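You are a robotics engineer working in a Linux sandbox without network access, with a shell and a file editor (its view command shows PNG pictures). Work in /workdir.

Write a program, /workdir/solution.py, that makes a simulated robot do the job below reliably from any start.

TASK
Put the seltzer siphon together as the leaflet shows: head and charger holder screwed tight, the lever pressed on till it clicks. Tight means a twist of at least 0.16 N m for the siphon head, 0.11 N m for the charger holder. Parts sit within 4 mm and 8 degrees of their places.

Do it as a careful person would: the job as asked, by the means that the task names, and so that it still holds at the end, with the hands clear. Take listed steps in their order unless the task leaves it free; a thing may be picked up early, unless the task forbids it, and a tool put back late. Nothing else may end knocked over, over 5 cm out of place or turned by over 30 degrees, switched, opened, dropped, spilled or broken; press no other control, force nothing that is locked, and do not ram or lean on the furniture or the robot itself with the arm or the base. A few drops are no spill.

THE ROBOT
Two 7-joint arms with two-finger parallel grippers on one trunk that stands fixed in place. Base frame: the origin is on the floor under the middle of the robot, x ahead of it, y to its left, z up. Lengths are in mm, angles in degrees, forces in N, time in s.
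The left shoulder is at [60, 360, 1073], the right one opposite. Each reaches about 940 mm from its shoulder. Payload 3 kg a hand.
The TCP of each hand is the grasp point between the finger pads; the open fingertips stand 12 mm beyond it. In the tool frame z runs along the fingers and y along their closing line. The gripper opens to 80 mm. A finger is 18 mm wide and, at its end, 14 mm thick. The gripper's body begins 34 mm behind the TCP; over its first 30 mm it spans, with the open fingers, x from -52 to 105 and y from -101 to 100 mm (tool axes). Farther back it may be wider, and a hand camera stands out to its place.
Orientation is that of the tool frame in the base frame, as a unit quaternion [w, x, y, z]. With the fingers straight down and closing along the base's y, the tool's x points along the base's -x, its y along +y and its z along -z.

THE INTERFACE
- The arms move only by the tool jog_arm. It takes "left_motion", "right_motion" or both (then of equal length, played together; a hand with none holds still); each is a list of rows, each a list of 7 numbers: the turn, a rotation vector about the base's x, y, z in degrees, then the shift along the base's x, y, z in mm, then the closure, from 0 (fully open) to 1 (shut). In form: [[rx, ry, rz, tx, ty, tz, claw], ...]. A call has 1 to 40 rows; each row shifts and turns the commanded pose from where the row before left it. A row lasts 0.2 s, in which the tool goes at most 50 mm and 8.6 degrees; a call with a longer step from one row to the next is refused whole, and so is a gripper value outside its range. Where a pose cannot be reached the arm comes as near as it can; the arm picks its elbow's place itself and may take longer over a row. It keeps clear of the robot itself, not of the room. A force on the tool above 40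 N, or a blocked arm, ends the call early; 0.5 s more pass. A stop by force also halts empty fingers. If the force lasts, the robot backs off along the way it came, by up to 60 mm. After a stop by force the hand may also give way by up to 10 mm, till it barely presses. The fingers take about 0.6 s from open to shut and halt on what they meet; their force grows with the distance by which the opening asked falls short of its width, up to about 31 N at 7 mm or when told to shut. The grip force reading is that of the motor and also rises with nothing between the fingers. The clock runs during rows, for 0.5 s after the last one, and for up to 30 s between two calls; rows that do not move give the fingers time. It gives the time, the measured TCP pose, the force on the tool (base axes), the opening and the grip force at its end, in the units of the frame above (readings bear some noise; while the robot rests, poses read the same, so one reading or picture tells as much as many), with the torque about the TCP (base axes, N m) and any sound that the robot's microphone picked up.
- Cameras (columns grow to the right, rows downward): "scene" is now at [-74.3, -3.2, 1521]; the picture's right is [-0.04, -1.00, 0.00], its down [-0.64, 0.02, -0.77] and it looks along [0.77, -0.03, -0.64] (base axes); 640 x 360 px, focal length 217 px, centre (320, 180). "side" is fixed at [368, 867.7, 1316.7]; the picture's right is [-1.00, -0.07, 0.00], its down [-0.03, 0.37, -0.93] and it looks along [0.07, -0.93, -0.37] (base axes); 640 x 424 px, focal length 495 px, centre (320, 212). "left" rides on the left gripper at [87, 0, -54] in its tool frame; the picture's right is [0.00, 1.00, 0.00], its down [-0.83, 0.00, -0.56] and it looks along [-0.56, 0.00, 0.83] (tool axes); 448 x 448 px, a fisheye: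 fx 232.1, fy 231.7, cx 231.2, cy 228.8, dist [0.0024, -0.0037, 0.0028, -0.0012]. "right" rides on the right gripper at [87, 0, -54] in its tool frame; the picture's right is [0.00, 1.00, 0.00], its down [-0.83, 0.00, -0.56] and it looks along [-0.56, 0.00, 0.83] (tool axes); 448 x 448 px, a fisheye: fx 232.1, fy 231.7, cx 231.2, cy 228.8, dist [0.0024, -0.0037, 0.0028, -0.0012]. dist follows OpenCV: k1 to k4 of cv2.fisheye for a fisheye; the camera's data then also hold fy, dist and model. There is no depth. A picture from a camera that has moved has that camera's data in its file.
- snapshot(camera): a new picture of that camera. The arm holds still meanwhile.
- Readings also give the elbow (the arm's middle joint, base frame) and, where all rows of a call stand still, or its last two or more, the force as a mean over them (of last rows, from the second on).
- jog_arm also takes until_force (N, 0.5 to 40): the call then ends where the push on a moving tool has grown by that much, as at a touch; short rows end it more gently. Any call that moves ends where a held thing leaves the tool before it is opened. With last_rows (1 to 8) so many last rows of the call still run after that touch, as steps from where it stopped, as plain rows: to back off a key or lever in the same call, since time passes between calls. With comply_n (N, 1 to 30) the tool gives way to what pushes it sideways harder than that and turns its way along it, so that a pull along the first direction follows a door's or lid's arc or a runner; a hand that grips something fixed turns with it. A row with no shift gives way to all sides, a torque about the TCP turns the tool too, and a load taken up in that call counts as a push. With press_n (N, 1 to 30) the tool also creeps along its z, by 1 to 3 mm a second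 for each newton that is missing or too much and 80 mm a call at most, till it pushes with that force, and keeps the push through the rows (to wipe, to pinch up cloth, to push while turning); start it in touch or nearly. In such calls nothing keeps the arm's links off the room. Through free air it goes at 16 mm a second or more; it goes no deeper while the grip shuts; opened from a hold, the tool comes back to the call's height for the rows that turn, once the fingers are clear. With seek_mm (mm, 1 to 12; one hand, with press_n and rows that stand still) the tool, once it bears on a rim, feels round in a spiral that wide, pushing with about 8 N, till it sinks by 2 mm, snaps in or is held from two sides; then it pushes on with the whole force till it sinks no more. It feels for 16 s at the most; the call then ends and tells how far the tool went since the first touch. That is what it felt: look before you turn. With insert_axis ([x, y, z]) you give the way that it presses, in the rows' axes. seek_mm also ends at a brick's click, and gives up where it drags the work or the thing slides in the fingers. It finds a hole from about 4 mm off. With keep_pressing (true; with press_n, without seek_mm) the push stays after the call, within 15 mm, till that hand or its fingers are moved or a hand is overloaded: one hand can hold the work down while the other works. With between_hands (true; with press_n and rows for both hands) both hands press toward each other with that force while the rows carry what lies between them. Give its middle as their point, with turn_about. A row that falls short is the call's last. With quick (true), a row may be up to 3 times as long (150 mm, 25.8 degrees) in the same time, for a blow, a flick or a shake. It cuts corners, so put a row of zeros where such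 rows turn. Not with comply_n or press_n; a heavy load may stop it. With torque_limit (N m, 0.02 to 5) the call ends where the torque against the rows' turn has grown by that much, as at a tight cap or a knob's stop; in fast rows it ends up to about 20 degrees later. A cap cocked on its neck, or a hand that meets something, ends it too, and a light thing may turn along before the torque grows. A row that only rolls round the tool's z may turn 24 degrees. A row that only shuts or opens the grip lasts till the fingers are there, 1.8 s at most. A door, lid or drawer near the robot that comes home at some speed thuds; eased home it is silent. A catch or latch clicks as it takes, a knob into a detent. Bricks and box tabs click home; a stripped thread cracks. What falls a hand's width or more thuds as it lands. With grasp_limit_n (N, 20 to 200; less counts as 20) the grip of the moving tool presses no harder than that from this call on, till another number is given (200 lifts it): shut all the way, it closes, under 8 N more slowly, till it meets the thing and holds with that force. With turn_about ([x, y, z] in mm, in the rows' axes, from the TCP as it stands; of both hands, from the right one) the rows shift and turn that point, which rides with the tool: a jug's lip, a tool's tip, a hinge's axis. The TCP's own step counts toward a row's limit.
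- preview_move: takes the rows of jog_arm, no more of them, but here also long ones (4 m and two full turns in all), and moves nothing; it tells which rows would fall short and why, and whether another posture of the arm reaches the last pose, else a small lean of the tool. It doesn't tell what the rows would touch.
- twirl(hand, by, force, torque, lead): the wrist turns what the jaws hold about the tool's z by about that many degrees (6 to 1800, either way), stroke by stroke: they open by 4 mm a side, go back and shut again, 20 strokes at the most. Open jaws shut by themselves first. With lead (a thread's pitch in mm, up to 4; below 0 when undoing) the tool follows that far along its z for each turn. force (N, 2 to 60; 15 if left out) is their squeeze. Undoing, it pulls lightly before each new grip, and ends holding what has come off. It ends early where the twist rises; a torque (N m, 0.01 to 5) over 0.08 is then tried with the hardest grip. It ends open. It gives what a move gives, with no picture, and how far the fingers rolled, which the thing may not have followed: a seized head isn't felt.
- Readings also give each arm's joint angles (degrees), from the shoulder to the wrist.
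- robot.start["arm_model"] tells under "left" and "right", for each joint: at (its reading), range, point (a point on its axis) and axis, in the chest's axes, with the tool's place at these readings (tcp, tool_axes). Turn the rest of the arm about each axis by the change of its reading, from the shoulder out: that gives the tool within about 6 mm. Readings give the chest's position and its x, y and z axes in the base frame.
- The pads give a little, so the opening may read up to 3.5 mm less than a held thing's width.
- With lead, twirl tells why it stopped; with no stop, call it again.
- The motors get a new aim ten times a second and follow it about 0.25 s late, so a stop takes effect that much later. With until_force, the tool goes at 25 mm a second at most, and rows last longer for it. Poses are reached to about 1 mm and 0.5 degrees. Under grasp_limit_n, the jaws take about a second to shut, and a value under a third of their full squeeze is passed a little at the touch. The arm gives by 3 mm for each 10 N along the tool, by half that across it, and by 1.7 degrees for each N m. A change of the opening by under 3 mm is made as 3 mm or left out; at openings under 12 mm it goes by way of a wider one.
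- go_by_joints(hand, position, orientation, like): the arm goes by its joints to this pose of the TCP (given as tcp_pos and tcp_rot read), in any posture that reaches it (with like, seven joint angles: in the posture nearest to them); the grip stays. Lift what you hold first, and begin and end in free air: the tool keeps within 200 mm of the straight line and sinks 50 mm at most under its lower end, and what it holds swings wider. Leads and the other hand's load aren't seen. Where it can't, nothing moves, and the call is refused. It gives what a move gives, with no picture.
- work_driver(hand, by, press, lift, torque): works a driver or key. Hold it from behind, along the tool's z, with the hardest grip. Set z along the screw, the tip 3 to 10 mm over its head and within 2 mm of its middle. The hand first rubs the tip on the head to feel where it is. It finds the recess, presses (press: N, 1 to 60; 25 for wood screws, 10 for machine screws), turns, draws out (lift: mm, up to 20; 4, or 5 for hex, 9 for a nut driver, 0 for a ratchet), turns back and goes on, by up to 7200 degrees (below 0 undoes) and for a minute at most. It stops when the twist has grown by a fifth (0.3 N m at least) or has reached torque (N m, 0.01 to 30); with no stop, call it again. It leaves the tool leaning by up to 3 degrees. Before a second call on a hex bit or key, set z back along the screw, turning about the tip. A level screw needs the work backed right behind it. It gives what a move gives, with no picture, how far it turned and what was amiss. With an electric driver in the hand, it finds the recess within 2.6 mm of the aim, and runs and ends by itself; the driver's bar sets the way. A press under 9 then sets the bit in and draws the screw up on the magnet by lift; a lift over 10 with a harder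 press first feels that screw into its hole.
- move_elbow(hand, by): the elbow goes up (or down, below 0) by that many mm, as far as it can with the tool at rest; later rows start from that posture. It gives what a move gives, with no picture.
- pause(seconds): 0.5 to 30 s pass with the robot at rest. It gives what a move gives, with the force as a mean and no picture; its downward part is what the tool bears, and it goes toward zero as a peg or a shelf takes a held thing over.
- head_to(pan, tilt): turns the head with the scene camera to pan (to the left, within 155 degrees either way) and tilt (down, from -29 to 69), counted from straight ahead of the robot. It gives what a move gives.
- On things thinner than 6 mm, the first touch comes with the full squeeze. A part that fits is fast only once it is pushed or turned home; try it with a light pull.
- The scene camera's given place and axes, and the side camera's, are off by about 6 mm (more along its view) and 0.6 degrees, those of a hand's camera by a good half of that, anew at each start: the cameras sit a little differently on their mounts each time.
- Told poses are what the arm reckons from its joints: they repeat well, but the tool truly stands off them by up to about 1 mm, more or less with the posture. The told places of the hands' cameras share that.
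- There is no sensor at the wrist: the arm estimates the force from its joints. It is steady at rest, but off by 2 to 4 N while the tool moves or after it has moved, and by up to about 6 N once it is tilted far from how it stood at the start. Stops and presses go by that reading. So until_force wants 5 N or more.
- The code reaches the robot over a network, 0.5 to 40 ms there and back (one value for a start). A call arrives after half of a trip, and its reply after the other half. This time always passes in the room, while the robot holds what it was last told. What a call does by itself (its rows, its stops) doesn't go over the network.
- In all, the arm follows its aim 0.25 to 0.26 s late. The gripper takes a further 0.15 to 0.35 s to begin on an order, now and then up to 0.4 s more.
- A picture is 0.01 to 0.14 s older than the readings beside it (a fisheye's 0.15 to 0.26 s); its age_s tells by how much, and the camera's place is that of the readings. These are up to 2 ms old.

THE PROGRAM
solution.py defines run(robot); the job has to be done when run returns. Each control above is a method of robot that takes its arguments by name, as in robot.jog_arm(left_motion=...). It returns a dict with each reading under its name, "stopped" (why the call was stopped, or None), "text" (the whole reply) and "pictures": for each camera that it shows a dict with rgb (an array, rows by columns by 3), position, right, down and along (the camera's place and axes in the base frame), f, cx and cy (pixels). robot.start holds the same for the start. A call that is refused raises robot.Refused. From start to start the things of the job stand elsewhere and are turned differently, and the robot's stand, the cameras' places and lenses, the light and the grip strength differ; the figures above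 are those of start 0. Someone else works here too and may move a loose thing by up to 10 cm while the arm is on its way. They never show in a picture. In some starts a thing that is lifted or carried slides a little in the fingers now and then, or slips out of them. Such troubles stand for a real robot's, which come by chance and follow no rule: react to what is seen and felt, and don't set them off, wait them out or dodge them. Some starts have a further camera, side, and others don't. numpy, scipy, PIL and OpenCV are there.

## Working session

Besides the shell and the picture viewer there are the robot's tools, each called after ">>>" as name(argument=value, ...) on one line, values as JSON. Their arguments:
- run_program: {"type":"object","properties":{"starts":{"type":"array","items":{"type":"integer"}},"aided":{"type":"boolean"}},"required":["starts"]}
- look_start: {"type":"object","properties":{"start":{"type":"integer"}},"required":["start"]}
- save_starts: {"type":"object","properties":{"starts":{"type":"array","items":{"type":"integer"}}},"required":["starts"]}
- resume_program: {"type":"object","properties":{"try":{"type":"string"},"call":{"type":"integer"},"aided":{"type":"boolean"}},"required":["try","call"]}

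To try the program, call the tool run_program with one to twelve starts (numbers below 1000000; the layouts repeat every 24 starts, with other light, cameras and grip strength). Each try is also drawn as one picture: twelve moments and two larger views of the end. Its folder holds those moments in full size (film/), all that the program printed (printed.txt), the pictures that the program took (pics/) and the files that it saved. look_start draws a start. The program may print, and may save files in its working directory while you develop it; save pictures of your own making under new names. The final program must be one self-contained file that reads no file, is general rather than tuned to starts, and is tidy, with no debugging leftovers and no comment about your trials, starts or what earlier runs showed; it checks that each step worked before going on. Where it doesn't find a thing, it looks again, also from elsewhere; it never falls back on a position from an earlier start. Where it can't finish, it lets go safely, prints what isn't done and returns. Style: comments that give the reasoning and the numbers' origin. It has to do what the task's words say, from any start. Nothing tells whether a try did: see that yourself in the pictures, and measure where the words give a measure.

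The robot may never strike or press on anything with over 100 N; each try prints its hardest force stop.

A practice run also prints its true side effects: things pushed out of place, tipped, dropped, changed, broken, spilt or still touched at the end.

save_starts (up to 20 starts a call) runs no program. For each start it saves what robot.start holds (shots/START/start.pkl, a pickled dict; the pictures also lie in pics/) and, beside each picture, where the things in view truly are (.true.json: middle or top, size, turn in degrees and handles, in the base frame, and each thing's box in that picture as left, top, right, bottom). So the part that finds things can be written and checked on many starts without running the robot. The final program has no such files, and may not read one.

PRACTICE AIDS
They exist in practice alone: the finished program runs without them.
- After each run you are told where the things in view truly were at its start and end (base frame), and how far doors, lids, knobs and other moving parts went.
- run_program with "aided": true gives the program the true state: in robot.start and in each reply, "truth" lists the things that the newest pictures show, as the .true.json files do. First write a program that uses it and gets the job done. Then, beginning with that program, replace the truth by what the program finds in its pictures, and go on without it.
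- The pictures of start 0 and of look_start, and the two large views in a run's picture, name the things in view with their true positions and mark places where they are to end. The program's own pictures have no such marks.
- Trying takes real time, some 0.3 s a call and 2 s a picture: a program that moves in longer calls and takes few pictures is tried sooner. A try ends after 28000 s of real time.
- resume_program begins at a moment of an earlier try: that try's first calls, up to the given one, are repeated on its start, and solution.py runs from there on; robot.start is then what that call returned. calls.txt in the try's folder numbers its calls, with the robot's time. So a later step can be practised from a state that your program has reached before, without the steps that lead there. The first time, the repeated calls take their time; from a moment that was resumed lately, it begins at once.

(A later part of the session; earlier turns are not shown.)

```bash
cd /workdir; cat src/b_shapes.py; grep -n "" runs/040_start135/log.txt | sed -n 1,20p | cut -c1-220; ls runs/040_start135 | head -30
```

```text
# ---------------------------------------------------------------------------- shapes

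GREY, BLACK, BLUE, RED, BRASS, WOOD = range(6)


class Solid:
    """A polygon (counterclockwise) spun round z or, if a width is given, drawn out along y.

    It carries samples of its edges with the normals of the two faces that meet there. Seen
    from a camera, a sample is on the outline if only one of the two faces the camera.
    """
    FACETS = 48  # the outline of a round piece is then right to 0.2 % of its radius
    CELL = 0.25

    def __init__(self, stuff, polygon, pose=np.eye(4), width=None):
        self.stuff, self.pose, self.width = stuff, pose, width
        self.undo = inverse(pose)
        corners = np.array(polygon, float)
        self.low = corners.min(0) - 1
        cells = np.round((corners - self.low) / self.CELL).astype(np.int32)
        if width is None:
            cells[corners[:, 0] == 0, 0] = 0
        section = np.zeros(cells.max(0)[::-1] + 5, np.uint8)
        # Shrunk by half a millimetre, so that a ray that grazes the solid passes.
        self.section = cv2.erode(cv2.fillPoly(section, [cells], 1), np.ones((5, 5))) > 0
        sides = np.roll(corners, -1, 0) - corners
        normals = unit(sides[:, ::-1] * [1, -1])
        rows = []
        for corner, side, after, before in zip(corners, sides, normals, np.roll(normals, 1, 0)):
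            sharp = before @ side < 0 and before @ after < 0.8
            in_bore = width is None and min(before[0], after[0]) < -0.1
            along = corner + self.spread(length(side))[:, None] * side
            sampler = self.spun if width is None else self.drawn
            rows += sampler(corner, along, unit(side), before, after, (sharp, in_bore, 0))
        rows = np.vstack([np.hstack(np.broadcast_arrays(*row)) for row in rows]).reshape(-1, 5, 3)
        self.marks = rows[:, 4, :2] > 0
        self.samples = rows[:, :4] @ pose[:3, :3].T  # point, tangent and the two normals
        self.samples[:, 0] += pose[:3, 3]

    @staticmethod
    def spread(span):
        count = math.ceil(span / 2.5)
        return (np.arange(count) + 0.5) / count

    def spun(self, corner, along, tangent, before, after, marks):
        def ring(pair, count, phase=0.0):
            angle = (np.arange(count) + phase) * 2 * np.pi / count
            return np.c_[pair[0] * np.cos(angle), pair[0] * np.sin(angle), np.full(count, pair[1])]

        n = self.FACETS
        rows = [(ring(point, n), ring(tangent, n), ring(after, n, -0.5), ring(after, n, 0.5), 0)
                for point in along if point[0] > 0]
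        if corner[0] > 0:
            n = 4 * math.ceil(corner[0] * 0.8)
            rows.append((ring(corner, n), ring((1, 0), n, n / 4), ring(before, n), ring(after, n),
                         marks))
        return rows

    def drawn(self, corner, along, tangent, before, after, marks):
        def lifted(pairs, y=0.0):
            return np.insert(np.atleast_2d(pairs), 1, 0.0, axis=1) + np.outer(y, (0, 1, 0))

        across = (self.spread(self.width) - 0.5) * self.width
        rows = [(lifted(corner, across), (0, 1, 0), lifted(before), lifted(after), marks)]
        rows += [(lifted(point, across[1::2]), (0, 1, 0), lifted(after), lifted(after), 0)
                 for point in along[1::2]]
        return rows + [(lifted(along, end * self.width / 2), lifted(tangent), lifted(after),
                        (0, end, 0), (1, 0, 0)) for end in (-1, 1)]

    def holds(self, points):
        x, y, z = carried(self.undo, points).T
        flat = np.c_[np.hypot(x, y) if self.width is None else x, z]
        cell = np.clip(((flat - self.low) / self.CELL + 0.5).astype(int), 0,
                       np.array(self.section.shape[::-1]) - 1)
        inside = self.section[cell[:, 1], cell[:, 0]]
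        return inside if self.width is None else inside & (abs(y) < self.width / 2 - 0.5)


class Shape:
    def __init__(self, *solids, trusted=None):
        self.solids = solids
        samples = np.concatenate([solid.samples for solid in solids])
        self.low, self.high = samples[:, 0].min(0), samples[:, 0].max(0)
        self.middle, self.top = (self.low + self.high) / 2, self.high * UP
        mixed = np.random.default_rng(0).permutation(len(samples))  # any first few are then fair
        if trusted:
            mixed = mixed[trusted(samples[mixed, 0])]
        self.samples, self.points = samples[mixed], samples[mixed, 0]
        self.sharp, self.in_bore = np.concatenate([solid.marks for solid in solids])[mixed].T
        self.stuff = np.concatenate([[solid.stuff] * len(solid.marks) for solid in solids])[mixed]

    def hides(self, points, eye):
        """Which of the points have this shape between them and the eye (all in its frame)."""
        rays = unit(eye - points) + 1e-9
        # Only the stretch of a ray inside the bounding box is walked, in steps of 1.2 mm.
        cuts = np.sort([(self.low - points) / rays, (self.high - points) / rays], axis=0)
        enter = np.maximum(cuts[0].max(1), 0)
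        leave = np.minimum(cuts[1].min(1), length(eye - points))
        steps = np.arange(0.6, length(self.high - self.low), 1.2)
        ray, step = np.nonzero(steps < (leave - enter)[:, None])
        probes = points[ray] + rays[ray] * (enter[ray] + steps[step])[:, None]
        hidden = np.zeros(len(points), bool)
        for solid in self.solids if len(ray) else ():
            hidden[ray[solid.holds(probes)]] = True
        return hidden


def rod(radius, low, high, bore=0.0):
    return [(bore, low), (radius, low), (radius, high), (bore, high)]


# The sizes are measured on the parts. Each has its origin on its axis, at the end that
# points down in the finished siphon. The head has its spout along x and its socket along y;
# the lever's bar points along -x, so on the siphon both are turned alike, as in the leaflet.
SOCKET = 39.6
SHAPES = {
    "bottle": Shape(
        Solid(BLUE, [(0, 0), (31, 0), (31, 122.5), (29.7, 131.5), (27.2, 140), (17, 156),
                     (0, 156)]),
        Solid(GREY, rod(17, 156, 177.6, 14.3))),
    "sleeve": Shape(
        Solid(GREY, [(8.4, 0), (12.75, 0), (12.75, 55), (16.5, 55), (16.5, 59), (8.4, 59)])),
    "seal": Shape(Solid(RED, rod(16, 0, 5, 5.5))),
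    "tube": Shape(
        Solid(GREY, [(0, 0), (4, 0), (4, 159.5), (13.6, 159.5), (13.6, 162), (5.9, 162),
                     (5.9, 177.6), (0, 177.6)])),
    "head": Shape(
        Solid(BLACK, rod(24, 1.3, 15, 22)),
        Solid(GREY, [(18, 0), (23.6, 0), (23.8, 15), (23, 37), (20.5, 45.8), (14, 53.6), (0, 53.6),
                     (0, 15), (18, 15)]),
        Solid(BRASS, rod(3.4, 53.6, 63.5)),
        Solid(BRASS, [(0, 17.3), (11.9, 17.3), (11.9, 49.2), (10, 49.2), (10, 22), (0, 22)],
              shift(y=SOCKET)),
        Solid(GREY, rod(4.1, 20, 47), shift(z=37) @ turn(y=90)),
        Solid(GREY, rod(4.3, 0, 23.5), shift(46, 0, 37) @ turn(y=146))),
    "lever": Shape(
        Solid(BLACK, [(0, 0), (9.5, 0), (9.5, 13), (7.4, 16.8), (0, 16.8)]),
        Solid(BLACK, [(-51, 0.8), (-7, 0.8), (-7, 10.2), (-51, 10.2)], width=12.2)),
    "charger": Shape(
        Solid(BRASS, [(0, 0), (4.1, 0), (4.1, 8.5), (8.8, 19), (8.8, 57), (7, 61.5), (4, 64.2),
                      (0, 65)])),
    "holder": Shape(
        Solid(BLACK, [(13.4, 0), (15.6, 0), (15.6, 49), (11, 57), (0, 57), (0, 52), (13.4, 47)])),
    "rack": Shape(Solid(WOOD, [(-85, 0), (85, 0), (85, 40), (-85, 40)], width=50)),
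    "peg": Shape(
        Solid(WOOD, [(0, 0), (20, 0), (20, 6), (9, 6), (9, 20), (4, 20), (4, 27), (0, 27)])),
}
# A finger, with x outward from the face of its pad and z as in the tool frame. Only the
# outer part of the black pad has edges that show against any background.
FINGER = Shape(
    Solid(BLACK, [(0, -4.8), (9, -4.8), (9, 10), (0, 10)], width=18.4),
    Solid(GREY, [(9.2, 10), (9.2, -8), (17, -21), (17, -40), (25, -40), (25, -21), (14, -4),
                 (14, 10)], width=18),
    trusted=lambda points: abs(points[:, 0] - 6) < 3.1)
# The gripper's body, as far as it can get into a camera's way.
PALM = Shape(Solid(GREY, [(-22, -105), (22, -105), (22, -33), (-22, -33)], width=204))


class Body:
    """A thing with a pose: in the base frame or, while a hand has it, in that tool's frame."""

    def __init__(self, shape, pose, hand=None):
        self.shape, self.pose, self.hand = shape, pose, hand

    @property
    def middle(self):
        return carried(self.pose, self.shape.middle)

    def covers(self, point):
        """Whether the point lies over or under the body, or within 8 mm of that."""
        return length(carried(self.pose, self.shape.points)[:, :2] - point[:2]).min() < 8


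def cloud(bodies):
    return np.vstack([np.empty((0, 3))]
                     + [carried(body.pose, body.shape.points[:900]) for body in bodies])
1:c24 t45 survey k8 missing [] edge 538.0 strangers 15557 bottle err[-0.9 -0.9 -0.2]; rack@[809.9 212.3 730. ]; seal err[ 0.  -0.7  0.5]; peg@[688.2 115.2 730. ]; tube err[ 0.2 -0.5 -0.2]; sleeve err[0.6 0.4 0.5]; head e
2:c26 t68  confirm k9 l bottle err[-0.2 -2.8 -0.2] [0.9]
3:c30 t73 take bottle left cost 30.7 at [609.8  26.  901.  -93.1   0.1  -0.1] op 34.0 41.9
4:c33 t76    ! l stopped in row 8 (left hand): the force on the tool changed by as much as was asked; the commanded pose now li  F [-0.9, -0.4, -2.9] 
5:c33 t78  sank [] at [598.2 -20.6 901.1 -93.2  -0.   -0. ] op 34.0
6:c36 t81  confirm k10 l bottle err[-0.9 -1.6 -0.2] [0.88]
7:c39 t89  confirm k11 l sleeve err[ 0.2 -1.2  0.5] [0.76]
8:c44 t95 take sleeve left cost 1.9 at [828.3 264.6 793.5 -65.8   0.  -24.1] op 24.6 42.3
9:c49 t104  sight k13 bottle err[-0.4 -1.5 -0.2] | sleeve err[-0.5 -2.   0.6] slid [ 0.7  0.5  0.3 -0.2  0.2 -0.2] [0.89, 0.81, 0.88, 0.81, 0.88, 0.82, 0.88]
10:c53 t108  sight k14 bottle err[ 0.1 -2.  -0.2] | sleeve err[ 0.3 -2.2 -0.2] lean 1.0/0 slid [ 0.7  0.5  0.1 -0.7  0.7 -0.4] [0.92, 0.82, 0.88, 0.81, 0.87, 0.81, 0.87]
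11:c55 t113  sank [np.float64(30.4)] at [597.4 -16.7 926.9 -58.    0.3 -25.3] op 24.6
12:c59 t116  sight k15 bottle err[ 0.5 -2.5 -0.2] |  [0.93]
13:c59 t116  inspect sleeve err[ 0.5 -1.5  0.5] True off [ 0.4 -1.4 -1.2] turn 0.7 [0.92]
14:c63 t126  confirm k16 l seal err[ 0.1 -1.   0.5] [0.96]
15:c68 t132 take seal left cost 0.0 at [687.6 115.3 753.5 -27.9   0.1   0. ] op 31.9 41.3
16:c73 t140  sight k18 bottle err[-0.5 -1.3 -0.2] | seal err[-0.6 -1.  -0.3] slid [ 0.2 -0.1  0.3 -0.2 -0.3 -0. ] [0.89, 0.78, 0.94, 0.78, 0.94, 0.79, 0.95]
17:c77 t144  sight k19 bottle err[-0.4 -1.3 -0.2] | seal err[-0.2 -1.5 -0.5] slid [ 0.5 -0.3  0.  -0.2 -0.3 -0.1] [0.91, 0.87, 0.97, 0.88, 0.97, 0.89, 0.97]
18:c79 t147  sank [np.float64(9.5)] at [597.7 -18.7 925.  -34.3   0.    0.3] op 31.9
19:c83 t150  sight k20 bottle err[-0.7 -1.6 -0.2] |  [0.9]
20:c83 t150  inspect seal err[-0.3 -1.9  0.5] True off [-0.6 -0.3 -0.6] turn 0.4 [0.96]
calls.txt
film
film.png
k001.pkl
k002.pkl
k003.pkl
k004.pkl
k005.pkl
k006.pkl
k007.pkl
k008.pkl
k009.pkl
k010.pkl
k011.pkl
k012.pkl
k013.pkl
k014.pkl
k015.pkl
k016.pkl
k017.pkl
k018.pkl
k019.pkl
k020.pkl
k021.pkl
k022.pkl
k023.pkl
k024.pkl
k025.pkl
k026.pkl
k027.pkl
```

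```bash
cd /workdir; sed -n 21,62p runs/040_start135/log.txt | cut -c1-200 | grep -v survey; echo; sed -n 14,40p runs/040_start138/log.txt | cut -c1-200
```

```text
c87 t160  confirm k21 l tube err[ 0.2 -1.2 -0.2] [0.87]
c92 t165 take tube left cost 0.2 at [809.8 211.6 913.5  -5.2   0.   -0. ] op 11.1 42.0
c97 t173  sight k23 bottle err[-0.8 -1.5 -0.2] | tube err[-1.2 -0.8  1. ] slid [ 0.1 -0.2  0.9  0.1  0.1  0.3] [0.88, 0.83, 0.77, 0.83, 0.77, 0.83, 0.77, 0.81, 0.76, 0.77, 0.75, 0.14, 0.35, 0.32, 0.41
c101 t177  sight k24 bottle err[-0.5 -1.3 -0.2] | tube err[-0.9 -1.4  0.6] slid [0.  0.  0.3 0.  0.  0.5] [0.9, 0.87, 0.78, 0.87, 0.78, 0.88, 0.78]
c104 t178  sight k25 bottle err[-0.6 -1.5 -0.2] | tube err[-0.6 -0.9  0.8] slid [ 0.  -0.   0.5  0.   0.1  0.8] [0.89, 0.82, 0.77, 0.82, 0.76, 0.82, 0.76, 0.7, 0.75, 0.8, 0.73, 0.22, 0.41, 0.29, 0.36,
c106 t183  sank [np.float64(150.2)] at [ 598.1  -19.3 1083.7  -19.9    0.2   -0.2] op 11.1
c109 t185  sight k26 bottle err[-1.  -1.4 -0.2] | tube err[-1.2 -0.5  0.6] slid [ 0.4 -0.6  0.6 -0.1 -0.   1. ] [0.88, 0.94, 0.81, 0.94, 0.8, 0.94, 0.8]
c113 t188  sight k27 bottle err[-0.4 -1.3 -0.2] | tube err[-0.8 -1.2  0.2] slid [ 0.3 -0.3  0.4 -0.  -0.   1.1] [0.88, 0.88, 0.78, 0.88, 0.76, 0.88, 0.76, 0.9, 0.76, 0.9, 0.72, 0.23, 0.36, 0.2, 0.32, 
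c116 t189  sight k28 bottle err[-0.4 -1.1 -0.2] | tube err[-0.2 -1.   0.1] slid [ 0.2  0.1  0.4  0.1 -0.1  0.1] [0.91, 0.89, 0.77, 0.89, 0.77, 0.89, 0.77, 0.89, 0.75, 0.71, 0.71, 0.25, 0.37, 0.2, 0.35
c118 t194  sank [np.float64(149.8)] at [ 599.9  -19.1 1083.4  -19.9    0.1    0.2] op 11.1
c120 t194  sight k29 bottle err[-0.7 -1.6 -0.2] | tube err[ 0.2 -1.4  0.8] slid [ 0.2 -0.2  0.4 -0.1 -0.   0.2] [0.87, 0.74, 0.73, 0.73, 0.73, 0.74, 0.73, 0.85, 0.76, 0.83, 0.77, 0.22, 0.42, 0.32, 0.4
c121 t194    ! l stopped in row 39 (left hand): the force on the tool changed by as much as was asked; the commanded pose now l  F [-0.7, -1.0, -1.0] 
c121 t203  sank [np.float64(-0.6)] at [602.3 -22.4 933.  -20.   -0.1  -0.7] op 11.1
c125 t207  sight k30 bottle err[-0.3 -1.1 -0.2] |  [0.92]
c125 t207  inspect tube err[ 1.3 -0.8 -0.5] lean 1.3/0 False off [ 3.5 -2.3 -0.4] turn 1.3 [0.81]
c125 t207 PRINT tube: the tube doesn't sit in its place
c151 t259  sight k39 bottle err[ 1.4 -3.  -0.2] |  [0.94]
c151 t259  inspect tube err[-2.2 -1.3 -0.2] True off [ 3.1 -1.9 -0.8] turn 1.9 [0.81]
c153 t259  sight k40 bottle err[ 1.3 -3.1 -0.2] |  [0.95]
c153 t259  inspect tube err[ 2.2 -3.1 -0.9] False off [ 3.6 -1.6 -0.7] turn 0.7 [0.81]
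c153 t259 PRINT tube: the tube doesn't sit in its place
c181 t314  sight k49 bottle err[ 1.1 -2.9 -0.2] |  [0.94]
c181 t314  inspect tube err[-2.5 -1.2 -0.2] True off [ 3.3 -1.6 -0.6] turn 1.2 [0.83]
c183 t314  sight k50 bottle err[ 1.  -2.9 -0.2] |  [0.94]
c183 t314  inspect tube err[ 2.  -2.5 -0.8] lean 0.7/0 False off [ 3.5 -1.6 -0.6] turn 0.7 [0.87]
c183 t314 PRINT tube: the tube doesn't sit in its place
c210 t367  sight k59 bottle err[ 1.3 -3.1 -0.2] |  [0.93]
c210 t367  inspect tube err[-2.3 -1.4 -0.2] True off [ 3.5 -1.4 -0.5] turn 1.1 [0.89]
c212 t367  sight k60 bottle err[ 1.1 -3.2 -0.2] |  [0.94]
c212 t367  inspect tube err[ 1.9 -3.2 -0.5] False off [ 3.6 -1.3 -0.3] turn 0.6 [0.89]
c212 t367 PRINT tube: the tube doesn't sit in its place
c241 t422  sight k69 bottle err[ 1.5 -2.9 -0.2] |  [0.94]
c241 t422  inspect tube err[ 3.  -3.2 -0.8] lean 1.0/0 False off [ 3.6 -1.5 -0.6] turn 1.0 [0.86]
c245 t432  confirm k70 l tube err[ 1.  -1.7 -0.8] lean 1.0/0 [0.74]
c250 t438 take tube left cost 0.1 at [601.3 -21.8 933.6 -19.    0.5  -0. ] op 11.1 42.1
c255 t446  sight k72 bottle err[-0.4 -1.2 -0.2] | tube err[-0.8 -1.1  0.3] lean 1.2/1 slid [ 1.5 -2.8  1.4 -0.8 -0.5  0.1] [0.89, 0.68, 0.74, 0.68, 0.74, 0.67, 0.73, 0.68, 0.72, 0.56, 0.54, 0.13, 0.31
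c259 t450  sight k73 bottle err[-0.5 -1.  -0.2] | tube err[-0.  -1.2 -0.1] slid [ 1.4 -2.4  1.1 -0.7 -0.4  0.1] [0.9, 0.83, 0.73, 0.83, 0.74, 0.6, 0.59, 0.84, 0.74, 0.67, 0.62, 0.31, 0.4, 0.23, 0.32, 
c261 t454  sank [np.float64(146.7)] at [ 598.1  -19.5 1079.6  -20.4    0.3   -0.2] op 11.1

c62 t118  confirm k16 l seal err[-2.1 -0.4  0.5] [0.98]
c67 t124 take seal left cost 0.3 at [736.7 144.3 753.9  26.    0.2  -0.1] op 31.4 32.2
c72 t132  sight k18 bottle err[-0.8 -0.5 -0.2] | seal err[-1.7 -1.1  0.3] lean 0.9/0 slid [-0.   0.  -0.3 -0.4  0.6 -0. ] [0.91, 0.72, 0.91, 0.72, 0.91, 0.72, 0.91]
c76 t135  sight k19 bottle err[-0.4 -0.3 -0.2] | seal err[-1.4 -0.6 -0. ] lean 0.5/1 slid [ 0.3  0.2 -0.4 -0.5  0.8  0. ] [0.9, 0.79, 0.95, 0.79, 0.95, 0.76, 0.94]
c78 t138  sank [np.float64(9.5)] at [593.1  -1.2 925.4  20.4   0.2  -1.2] op 31.4
c82 t141  sight k20 bottle err[-0.9 -0.1 -0.2] |  [0.93]
c82 t141  inspect seal err[-1.5 -0.8  0.5] True off [ 0.4  0.3 -0.8] turn 0.3 [0.94]
c86 t152  confirm k21 l tube err[-0.5 -0.3 -0.2] [0.76]
c91 t158 take tube left cost 0.7 at [820.7 133.7 912.8  40.4  -0.3 -12. ] op 11.2 32.3
c96 t166  sight k23 bottle err[-0.8  0.3 -0.2] | tube err[-0.2 -0.6  2.1] slid [ 0.5  0.2  2.9 -0.  -0.2  0.3] [0.89, 0.68, 0.79, 0.68, 0.79, 0.83, 0.86]
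c100 t169  sight k24 bottle err[-0.4  0.2 -0.2] | tube err[ 0.2 -0.   2.4] slid [ 0.8 -0.2  2.6 -0.1 -0.2  0.5] [0.89, 0.83, 0.85, 0.66, 0.8, 0.66, 0.8]
c102 t170    ! l stopped in row 8 (left hand): the force on the tool changed by as much as was asked; the commanded pose now li  F [1.0, 0.0, 1.8] 
c102 t172  sank [np.float64(155.9)] at [ 592.2   -1.  1087.2   10.3   -0.   -11.8] op 11.2
c105 t174  sight k25 bottle err[-0.7 -0.2 -0.2] | tube err[ 0.5 -0.5  2.3] slid [ 0.8 -0.2  2.7  0.1 -0.1  0.6] [0.88, 0.81, 0.87, 0.6, 0.77, 0.61, 0.77]
c109 t177  sight k26 bottle err[ 6.1  1.3 -0.2] | tube err[ 6.6  0.5 -3.8] slid [ 4.2 -6.3 -3.5 -0.2 -0.3 -0.1] [0.75, 0.4, 0.61, 0.41, 0.59, 0.66, 0.77, 0.55, 0.74, 0.64, 0.77, 0.23, 0.45, 0.37, 0.54
c111 t181  sank [np.float64(149.5)] at [ 594.1   -1.2 1086.9   10.4   -0.5  -11.7] op 11.2
c113 t181  sight k27 bottle err[ 0.1 -0.8 -0.2] | tube err[ 1.4 -0.1 -1.1] slid [ 1.4 -1.3 -0.8 -0.  -0.2  0.3] [0.86, 0.38, 0.61, 0.61, 0.82, 0.62, 0.82]
c116 t183  sight k28 bottle err[-0.5 -0.3 -0.2] | tube err[ 0.6  0.  -0.6] lean 0.6/1 slid [ 0.7 -0.3 -0.6  0.2 -0.   0.6] [0.86, 0.61, 0.79, 0.6, 0.79, 0.61, 0.8]
c120 t186  sight k29 bottle err[-0.8 -0.  -0.2] | tube err[-0.1 -0.7  1.7] slid [ 0.7 -0.2  2.3  0.1 -0.1  0.3] [0.88, 0.56, 0.76, 0.79, 0.84, 0.56, 0.76]
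c123 t187  sight k30 bottle err[ 5.7  2.  -0.2] | tube err[ 6.6  0.2 -1. ] slid [ 3.4 -5.3 -0.8  0.1 -0.1  0.2] [0.73, 0.28, 0.57, 0.41, 0.62, 0.58, 0.75, 0.61, 0.74, 0.39, 0.62, 0.2, 0.32, 0.35, 0.53
c126 t188  sight k31 bottle err[ 6.4  2.6 -0.2] | tube err[ 6.   0.2 -1.3] slid [ 3.7 -5.8 -0.6 -0.1 -0.2  0.2] [0.71, 0.63, 0.74, 0.38, 0.59, 0.61, 0.76, 0.44, 0.63, 0.4, 0.61, 0.23, 0.36, 0.37, 0.54
c128 t190    ! l stopped in row 10 (left hand): the force on the tool changed by as much as was asked; the commanded pose now l  F [1.1, 0.4, 2.3] 
c128 t193  sank [np.float64(152.2)] at [ 591.8    2.7 1086.8   10.4    0.1  -11.5] op 11.2
c131 t194  sight k32 bottle err[ 5.4  1.7 -0.2] | tube err[ 5.7  0.4 -1.2] lean 0.5/1 slid [ 3.5 -5.3 -0.3  0.  -0.1  0.3] [0.75, 0.61, 0.72, 0.39, 0.61, 0.6, 0.73, 0.61, 0.71, 0.44, 0.6, 0.25, 0.37, 
c135 t198  sight k33 bottle err[ 6.   2.1 -0.2] | tube err[ 6.6  1.1 -1.1] slid [ 3.8 -5.9 -0.6 -0.  -0.2  0.2] [0.75, 0.63, 0.75, 0.35, 0.59, 0.63, 0.75, 0.62, 0.73, 0.6, 0.75, 0.24, 0.36, 0.35, 0.53
c138 t200  sight k34 bottle err[ 5.8  1.6 -0.2] | tube err[ 6.2  0.  -3.4] slid [ 3.7 -5.8 -3.  -0.2 -0.3 -0.1] [0.76, 0.53, 0.72, 0.42, 0.61, 0.6, 0.75, 0.54, 0.72, 0.39, 0.61, 0.26, 0.38, 0.26, 0.49
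c140 t204  sank [np.float64(149.7)] at [ 592.8   -1.9 1086.7   10.4   -0.5  -11.6] op 11.2
```

```bash
cd /workdir/dev; python3 k2.py 040s138:25:bottle,sleeve,seal,raw 040s138:27:bottle,sleeve,seal,raw 040s138:32:bottle,sleeve,seal,raw; cat vt.py; cat ../src/c_vision.py
```

```text
# test helpers: load the sources, stored pictures and truth
import sys,glob,pickle,time; sys.path.insert(0,'/workdir/dev')
for _f in sorted(glob.glob('/workdir/src/*.py')): exec(compile(open(_f).read(),_f,'exec'))
from geo import hcat,vcat
from truth import truth
np.set_printoptions(precision=2,suppress=True,linewidth=170)
def rpose(r,h):
    q=r[h+'_tcp_rot']; T=shift(*r[h+'_tcp_pos']); T[:3,:3]=Rotation.from_quat([*q[1:],q[0]]).as_matrix(); return T
def cpose(p):
    T=shift(*p['position']); T[:3,:3]=Rotation.from_matrix(np.c_[p['right'],p['down'],p['along']]).as_matrix(); return T
def loadpics(files):
    told={};mounts={};out=[]
    for f in files:
        d=pickle.load(open(f,'rb')); r=d['read']; p=d['pic']
        if p.get('model')!='fisheye': continue
        C=cpose(p); h=min(HANDS,key=lambda h:length(carried(rpose(r,h),[87,0,-54])-C[:3,3]))
        if h not in told: told[h]=inverse(rpose(r,h))@C; mounts[h]=Body(None,told[h].copy(),h)
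        tools={k:Body(None,rpose(r,k)) for k in HANDS}; tools[h].pose=C@inverse(told[h])
        P=Picture(p,h,mounts[h],tools,{k:r[k+'_opening'] or -1.8 for k in HANDS},np.array([90,85,82.])); P.truth=d['truth']; P.file=f; out.append(P)
    return out,mounts,told
NAMES={'siphon body':'bottle','neck sleeve':'sleeve','red seal':'seal','riser tube':'tube','siphon head':'head','siphon lever':'lever','soda charger':'charger','charger holder':'holder'}
def true_bodies(things):
    B={}
    if isinstance(things,dict): things=things['things']
    for t in things:
        k=NAMES.get(t['name'])
        if not k: continue
        T=shift(*t['centre'])@turn(z=t['yaw'])
        if t['tilt']>45: T=T@turn(y=90)
        T=T@shift(z=-t['size'][2]/2)
        if k=='head': T=T@shift(-19,-14)
        if k=='lever': T=T@shift(21.5)
        if t['tilt']<2: T[2,3]=t['foot_top_z'][0]
        B[k]=Body(SHAPES[k],T)
    if 'tube' in B and B['tube'].pose[2,3]<740 and 'sleeve' in B and B['sleeve'].pose[2,3]<760:
        p=B['tube'].pose[:3,3]; B['rack']=Body(SHAPES['rack'],shift(p[0],p[1],TABLE)@turn(z=heading(B['tube'].pose[:3,0])))
    if 'seal' in B and B['seal'].pose[2,3]<760: B['peg']=Body(SHAPES['peg'],shift(*B['seal'].pose[:2,3],TABLE))
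    return B
def draw(P,bodies,others=(),size=300,pad=1.25,centre=None,half=None,gam=.65,dots=True,text=''):
    O=[Outline(P,b,[*bodies,*others]) for b in bodies]
    px=np.vstack([o.pixels for o in O])
    if centre is None:
        if not len(px): return np.zeros((size,size,3),np.uint8)
        centre=(px.min(0)+px.max(0))/2; half=max(12,(px.max(0)-px.min(0)).max()/2*pad)
    S=size/(2*half); M=np.array([[-S,0,size/2+S*centre[0]],[0,-S,size/2+S*centre[1]]])
    im=cv2.warpAffine(np.ascontiguousarray(P.data['rgb'][:,:,::-1]),M,(size,size),flags=cv2.INTER_CUBIC)
    im=(255*(im/255.)**gam).astype(np.uint8)
    if dots:
        for o in O:
            for u,b in zip(o.pixels@M[:,:2].T+M[:,2],o.border):
                cv2.circle(im,tuple(np.round(u*16).astype(int)),10,(0,255,0) if b else (255,0,255),-1,cv2.LINE_AA,4)
    cv2.putText(im,text,(2,12),0,.42,(0,255,255))
    return im
def grid(ims,cols,out='/workdir/dev/v.png'):
    cv2.imwrite(out,vcat([hcat(ims[i:i+cols]) for i in range(0,len(ims),cols)]))
def six(T): return np.r_[T[:3,3],turn_between(np.eye(4),T)]
def loadk(run,*ks):
    """pictures and things as the program had them at its look number k"""
    d0=sorted(glob.glob('/workdir/runs/'+run+'*'),key=len)[0]; pics=[]; mounts=None
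    for k in ks[::-1]:
        d=pickle.load(open(f'{d0}/k{k:03d}.pkl','rb'))
        if mounts is None: mounts={h:Body(None,m,h) for h,m in d['mounts'].items()}; last=d
        tools={h:Body(None,T) for h,T in d['tools'].items()}
        pics=[Picture(p,h,mounts[h],tools,d['open'],d.get('greys',{}).get(h,np.array([90,85,82.]))) for h,p in d['pics']]+pics
    return pics,{k:Body(SHAPES[k],T,h) for k,(T,h) in last['things'].items()},last
MOUNT = camera_pose({"position": (87, 0, -54), "right": (0, 1, 0), "down": (-0.83, 0, -0.56), "along": (-0.56, 0, 0.83)})

# ---------------------------------------------------------------------------- pictures

# Brightness, red against green and yellow against blue, from R, G and B.
TONES = np.array([[0.3, 0.59, 0.11], [1, -1, 0], [0.5, 0.5, -1]], np.float32)
# The way in which each stuff differs from what is usually around it: in those tones, or in
# how yellow it is for its brightness. That tells the outline of brass from its highlights.
CONTRAST = np.array([[0, 0, 0, 0], [-1, 0, 0, 0], [-0.2, -0.3, -0.9, 0], [0, 1, 0.2, 0],
                     [0, 0, 0, 0.5], [0.2, 0.3, 1, 0]], np.float32)


def ramp(value, low, high):
    return np.clip((value - low) / (high - low), 0, 1)


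def likeness(tones, stuff):
    """How much colours (with the bench at brightness 1 and neutral) look like a stuff, 0 to 1."""
    light = tones[..., 0]
    red, yellow = tones[..., 1] / (light + 0.15), tones[..., 2] / (light + 0.15)
    plain = ramp(np.hypot(red, yellow), 0.4, 0.22)
    if stuff == BLUE:
        return ramp(-yellow, 0.25, 0.5)
    if stuff == RED:
        return ramp(red - 0.6 * np.maximum(yellow, 0), 0.15, 0.35)
    if stuff in (BRASS, WOOD):
        return ramp(yellow, 0.15, 0.35) * ramp(red - yellow, 0.1, -0.05)
    return ramp(light, 0.9, 0.65) * plain if stuff == BLACK else plain


def read_at(image, pixels, outside=0.0):
    flat = pixels.reshape(-1, 2).astype(np.float32)
    padded = np.resize(flat, (len(flat) // 1024 + 1, 1024, 2))  # remap takes no long rows
    values = cv2.remap(image, padded, None, cv2.INTER_LINEAR, borderValue=outside)
    return values.reshape(-1, *image.shape[2:])[:len(flat)].reshape(
        pixels.shape[:-1] + image.shape[2:])


def camera_pose(data):
    pose = shift(*data["position"])
    pose[:3, :3] = Rotation.from_matrix(
        np.c_[data["right"], data["down"], data["along"]]).as_matrix()
    return pose


class Picture:
    """A hand camera's picture, with the poses that both tools had when it was taken."""

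    def __init__(self, data, hand, mount, tools, openings, grey):
        self.data, self.hand, self.mount, self.tools = data, hand, mount, tools
        self.fingers = {name: [Body(FINGER, turn(z=way) @ shift(x=openings[name] / 2), name)
                               for way in (90, -90)] for name in HANDS}
        self.grippers = [body for name in HANDS
                         for body in self.fingers[name] + [Body(PALM, np.eye(4), name)]]
        rgb = np.asarray(data["rgb"], np.float32)
        # The bench is grey and fills most of its plane: it gives exposure and white balance.
        # Seen more flatly than 20 degrees it mirrors the room; then the last grey has to do.
        bench = np.mgrid[560:920:12, -600:500:12, TABLE:TABLE + 1].reshape(3, -1).T
        bench = bench[unit(self.camera[:3, 3] - bench)[:, 2] > 0.34]
        bench = bench[self.shows(bench, self.grippers)]
        self.grey = np.median(read_at(rgb, self.project(bench)), 0) if len(bench) > 200 else grey
        self.tones = rgb / np.maximum(self.grey, 8, dtype=np.float32) @ TONES.T
        self.slopes = {}

    @property
    def camera(self):
        return self.tools[self.hand].pose @ self.mount.pose

    def pose_of(self, body):
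        return body.pose if body.hand is None else self.tools[body.hand].pose @ body.pose

    def project(self, points):
        data, local = self.data, carried(inverse(self.camera), points)
        off = np.hypot(local[..., 0], local[..., 1]) + 1e-9
        angle = np.arctan2(off, local[..., 2])
        bent = angle * np.polyval([*data["dist"][::-1], 1], np.minimum(angle, 1.3) ** 2)
        return (local[..., :2] * (bent / off)[..., None] * (data["f"], data["fy"])
                + (data["cx"], data["cy"]))

    def shows(self, points, bodies=()):
        """Which points lie inside the picture and are not hidden by one of the bodies."""
        pixels = self.project(points)
        rows, columns = self.data["rgb"].shape[:2]
        seen = ((pixels > 4) & (pixels < (columns - 5, rows - 5))).all(1)
        # The fisheye's image circle ends 1.1 rad off its axis.
        seen &= length(pixels - (self.data["cx"], self.data["cy"])) < 1.06 * self.data["f"]
        for body in bodies:
            undo = inverse(self.pose_of(body))
            seen[seen] = ~body.shape.hides(carried(undo, points[seen]),
                                           carried(undo, self.camera[:3, 3]))
        return seen

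    def clear(self, bodies=()):
        """An image that is 1 where the camera looks past the grippers and these bodies."""
        image = np.zeros(self.tones.shape[:2], np.float32)
        cv2.circle(image, (round(self.data["cx"]), round(self.data["cy"])),
                   round(1.06 * self.data["f"]), 1, -1)
        for body in [*self.grippers, *bodies]:
            for solid in body.shape.solids:
                points = carried(self.pose_of(body), solid.samples[::7, 0])
                pixels = self.project(points)[unit(points - self.camera[:3, 3])
                                              @ self.camera[:3, 2] > 0.1]
                if len(pixels):
                    cv2.fillConvexPoly(image, cv2.convexHull(pixels.astype(np.int32)), 0)
        return cv2.erode(image, np.ones((7, 7)))

    def slope(self, blur):
        if blur not in self.slopes:
            soft = cv2.GaussianBlur(self.tones, (0, 0), blur)
            soft = np.dstack([soft, soft[..., 2] / (soft[..., 0] + 0.15)])
            gain = 1.25 * math.hypot(blur, 1.0)  # so that a step gives about its own height
            self.slopes[blur] = [cv2.Sobel(soft, -1, 1 - way, way, ksize=1) * gain
                                 for way in (0, 1)]
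        return self.slopes[blur]


class Outline:
    """The edges of a body that a picture should show."""

    def __init__(self, picture, body, others=(), most=400):
        self.picture, self.body = picture, body
        shape, pose = body.shape, picture.pose_of(body)
        sight = unit(carried(inverse(pose), picture.camera[:3, 3]) - shape.points)
        facing = np.einsum("nkj,nj->nk", shape.samples[:, 2:], sight)
        border = (facing[:, 0] * facing[:, 1] < 0) & ~shape.in_bore
        self.blockers = [*picture.grippers, body, *(other for other in others if other is not body)]
        self.face = np.flatnonzero((facing.min(1) > 0.45) & ~shape.sharp)
        chosen = np.flatnonzero(border | (shape.sharp & (facing.max(1) > 0)))[:most]
        chosen = chosen[picture.shows(carried(pose, shape.points[chosen]), self.blockers)]
        self.points = carried(pose, shape.points[chosen])
        self.pixels = picture.project(self.points)
        # flow[n, j] is how far sample n moves in the picture for 1 mm along base axis j.
        self.flow = (picture.project(self.points[:, None] + 0.1 * np.eye(3))
                     - self.pixels[:, None]) * 10
        tangent, one, two = np.einsum("nkj,njp->knp", shape.samples[chosen, 1:] @ pose[:3, :3].T,
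                                      self.flow)
        self.normal = unit(tangent[:, ::-1] * (1, -1))
        self.normal *= np.where((self.normal * (one + two)).sum(1) < 0, -1, 1)[:, None]
        self.border, self.stuff = border[chosen], shape.stuff[chosen]
        # Samples closer together than 2 px share their evidence; creases are less sure.
        self.weight = np.minimum(length(tangent) * 1.2, 1) * np.where(self.border, 1, 0.6)
        # An edge may be off by a pixel or, from close by, by most of a millimetre.
        away = length(self.points - picture.camera[:3, 3])
        self.doubt = np.maximum(0.8 * picture.data["f"] / away, 1)

    def strength(self, pixels, blur):
        """How well the picture shows each sample's edge at pixels[..., n, :]."""
        across = sum(read_at(slope, pixels) * self.normal[:, way, None].astype(np.float32)
                     for way, slope in enumerate(self.picture.slope(blur)))
        any_step = length(across * np.float32([1, 0.7, 0.7, 0]))
        right_step = np.maximum(-(across * CONTRAST[self.stuff]).sum(-1), 0)
        return np.where(self.border & (self.stuff != GREY),
                        np.minimum(any_step, 2 * right_step + 0.15 * any_step), any_step)

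    def edges(self, reach):
        """The offsets (outward, in doubts) and clearness (0 to 1) of the edges near each sample."""
        offsets = np.arange(-reach - 0.5, reach + 0.6, 0.5)
        probes = self.pixels + np.outer(offsets, self.doubt)[..., None] * self.normal
        profile = self.strength(probes, 0.7)
        before, peak, after = profile[:-2], profile[1:-1], profile[2:]
        is_peak = (peak > before) & (peak >= after)
        nudge = 0.25 * (after - before) / np.maximum(2 * peak - before - after, 1e-6)
        clearness = is_peak * peak ** 2 / (peak ** 2 + 0.1 ** 2 + (0.35 * peak.max(0)) ** 2)
        return offsets[1:-1, None] + nudge * is_peak, clearness

    def colours(self):
        """The likeness of the body's visible faces to their stuffs, and those stuffs."""
        face = self.face[:150]
        points = carried(self.picture.pose_of(self.body), self.body.shape.points[face])
        seen = self.picture.shows(points, self.blockers)
        tones = read_at(self.picture.tones, self.picture.project(points[seen]))
        stuff = self.body.shape.stuff[face][seen]
        return np.choose(stuff, [likeness(tones, each) for each in range(6)]), stuff


class Play:
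    """A way in which bodies may be off together: spreads along and about a pivot's axes."""

    def __init__(self, bodies, spread, pivot=None):
        self.bodies, self.spread = bodies, np.array(spread, float)
        self.pivot = Body(None, shift(*bodies[0].pose[:3, 3]) if pivot is None else pivot,
                          bodies[0].hand)
        self.first = [body.pose for body in bodies]

    def set(self, amounts):
        step = amounts * self.spread
        move = self.pivot.pose @ shift(*step[:3]) @ turn(*step[3:]) @ inverse(self.pivot.pose)
        for body, first in zip(self.bodies, self.first):
            body.pose = move @ first

    def flow(self, outline):
        """How far each sample moves in its picture for one spread of each of the six ways."""
        picture, body = outline.picture, outline.body
        sign = (int(body in self.bodies or picture.tools.get(body.hand) in self.bodies)
                - int(picture.mount in self.bodies or picture.tools[picture.hand] in self.bodies))
        pivot = picture.pose_of(self.pivot)
        axes, arms = pivot[:3, :3].T, outline.points - pivot[:3, 3]
        moves = np.concatenate([np.broadcast_to(axes, (len(arms), 3, 3)),
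                                np.radians(np.cross(axes, arms[:, None]))], 1)
        return sign * moves @ outline.flow * self.spread[:, None]


def fit(pictures, bodies, plays, others=(), reaches=(6, 3, 2)):
    """Moves things within their plays till the bodies' outlines lie on the pictures' edges.

    Each sample is drawn to the clear edges within reach (px), ever more to the nearest one.
    """
    amounts = np.zeros(6 * len(plays))
    for reach in reaches:
        outlines = [Outline(picture, body, [*bodies, *others])
                    for picture in pictures for body in bodies]
        outlines += [Outline(picture, finger) for picture in pictures
                     for finger in picture.fingers[picture.hand]
                     if any(picture.mount in play.bodies for play in plays)]
        outlines = [outline for outline in outlines if len(outline.points)]
        if not outlines:
            return
        rates = np.vstack([np.hstack([np.einsum("nkp,np->nk", play.flow(outline), outline.normal)
                                      for play in plays]) / outline.doubt[:, None]
                           for outline in outlines])
        offsets, clearness = np.concatenate([outline.edges(reach) for outline in outlines], -1)
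        weight = np.concatenate([outline.weight for outline in outlines])
        step = np.zeros_like(amounts)
        for width in np.geomspace(reach / 2, max(reach / 5, 0.6), 12):
            share = clearness * np.exp(-0.5 * ((offsets - rates @ step) / width) ** 2)
            total = share.sum(0) + 1e-9
            pull = rates.T * (weight * total / (total + 0.25))
            step = np.linalg.solve(pull @ rates + np.eye(len(step)),
                                   pull @ ((share * offsets).sum(0) / total) - amounts)
        amounts += step
        for play, own in zip(plays, amounts.reshape(-1, 6)):
            play.set(own)


def agreement(pictures, body, others=()):
    """How well the pictures bear out the body's outline and its colours, from 0 to 1.

    The outline has to show on all sides: one long edge of something else is not enough.
    """
    found, due, likes, stuffs = np.zeros(6), np.zeros(6), [], []
    for picture in pictures:
        outline = Outline(picture, body, others)
        if len(outline.points):
            offsets, clearness = outline.edges(2)
            hit = (ramp(clearness, 0.15, 0.7) * ramp(abs(offsets), 1.8, 0.6)).max(0)
            weight = outline.weight * np.where(outline.border, 1, 0.2)
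            outward = np.einsum("njp,np->jn", outline.flow, outline.normal)
            sector = np.floor(np.arctan2(outward[1], outward[0]) * 3 / np.pi).astype(int) % 6
            found += np.bincount(sector, weight * hit, 6)
            due += np.bincount(sector, weight, 6)
        like, stuff = outline.colours()
        likes, stuffs = np.r_[likes, like], np.r_[stuffs, stuff]
    if due.sum() < 8:
        return 0.0
    edges = np.average(np.sqrt(found / (due + 1e-9)), weights=np.sqrt(due)) ** 2
    shares = [likes[stuffs == each].mean() for each in set(stuffs) if (stuffs == each).sum() > 5]
    return edges * ramp(min(shares, default=0.0), 0.05, 0.5)


# Agreements: parts get 0.5 to 0.95, shadows and other things up to about 0.4, bare bench 0.2.
STILL_THERE, FOUND, SURE = 0.33, 0.42, 0.78

# Evenly strewn points in a six-sided box (steps of square roots of primes never line up).
STREWN = (np.arange(4000)[:, None] * np.sqrt([2, 3, 5, 7, 11, 13]) + 0.5) % 1 * 2 - 1


def search(pictures, bodies, play, others=(), count=400):
    """Sets the play to the best of many tries within its spreads, and returns its score.

    This gets within reach of fit(). bodies(picture) lists what is looked for in a picture.
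    """
    tries = STREWN[:count]
    scores, due = np.zeros(count), 5.0
    for picture in pictures:
        for body in bodies(picture):
            outline = Outline(picture, body, others, most=90)
            if len(outline.points):
                pixels = outline.pixels + np.tensordot(tries, play.flow(outline), (1, 1))
                strength = outline.strength(pixels, 1.5)
                weight = outline.weight * np.where(outline.border, 1, 0.5)
                scores += strength / (strength + 0.25) @ weight
                due += weight.sum()
    play.set(tries[scores.argmax()])
    return scores.max() / due
```

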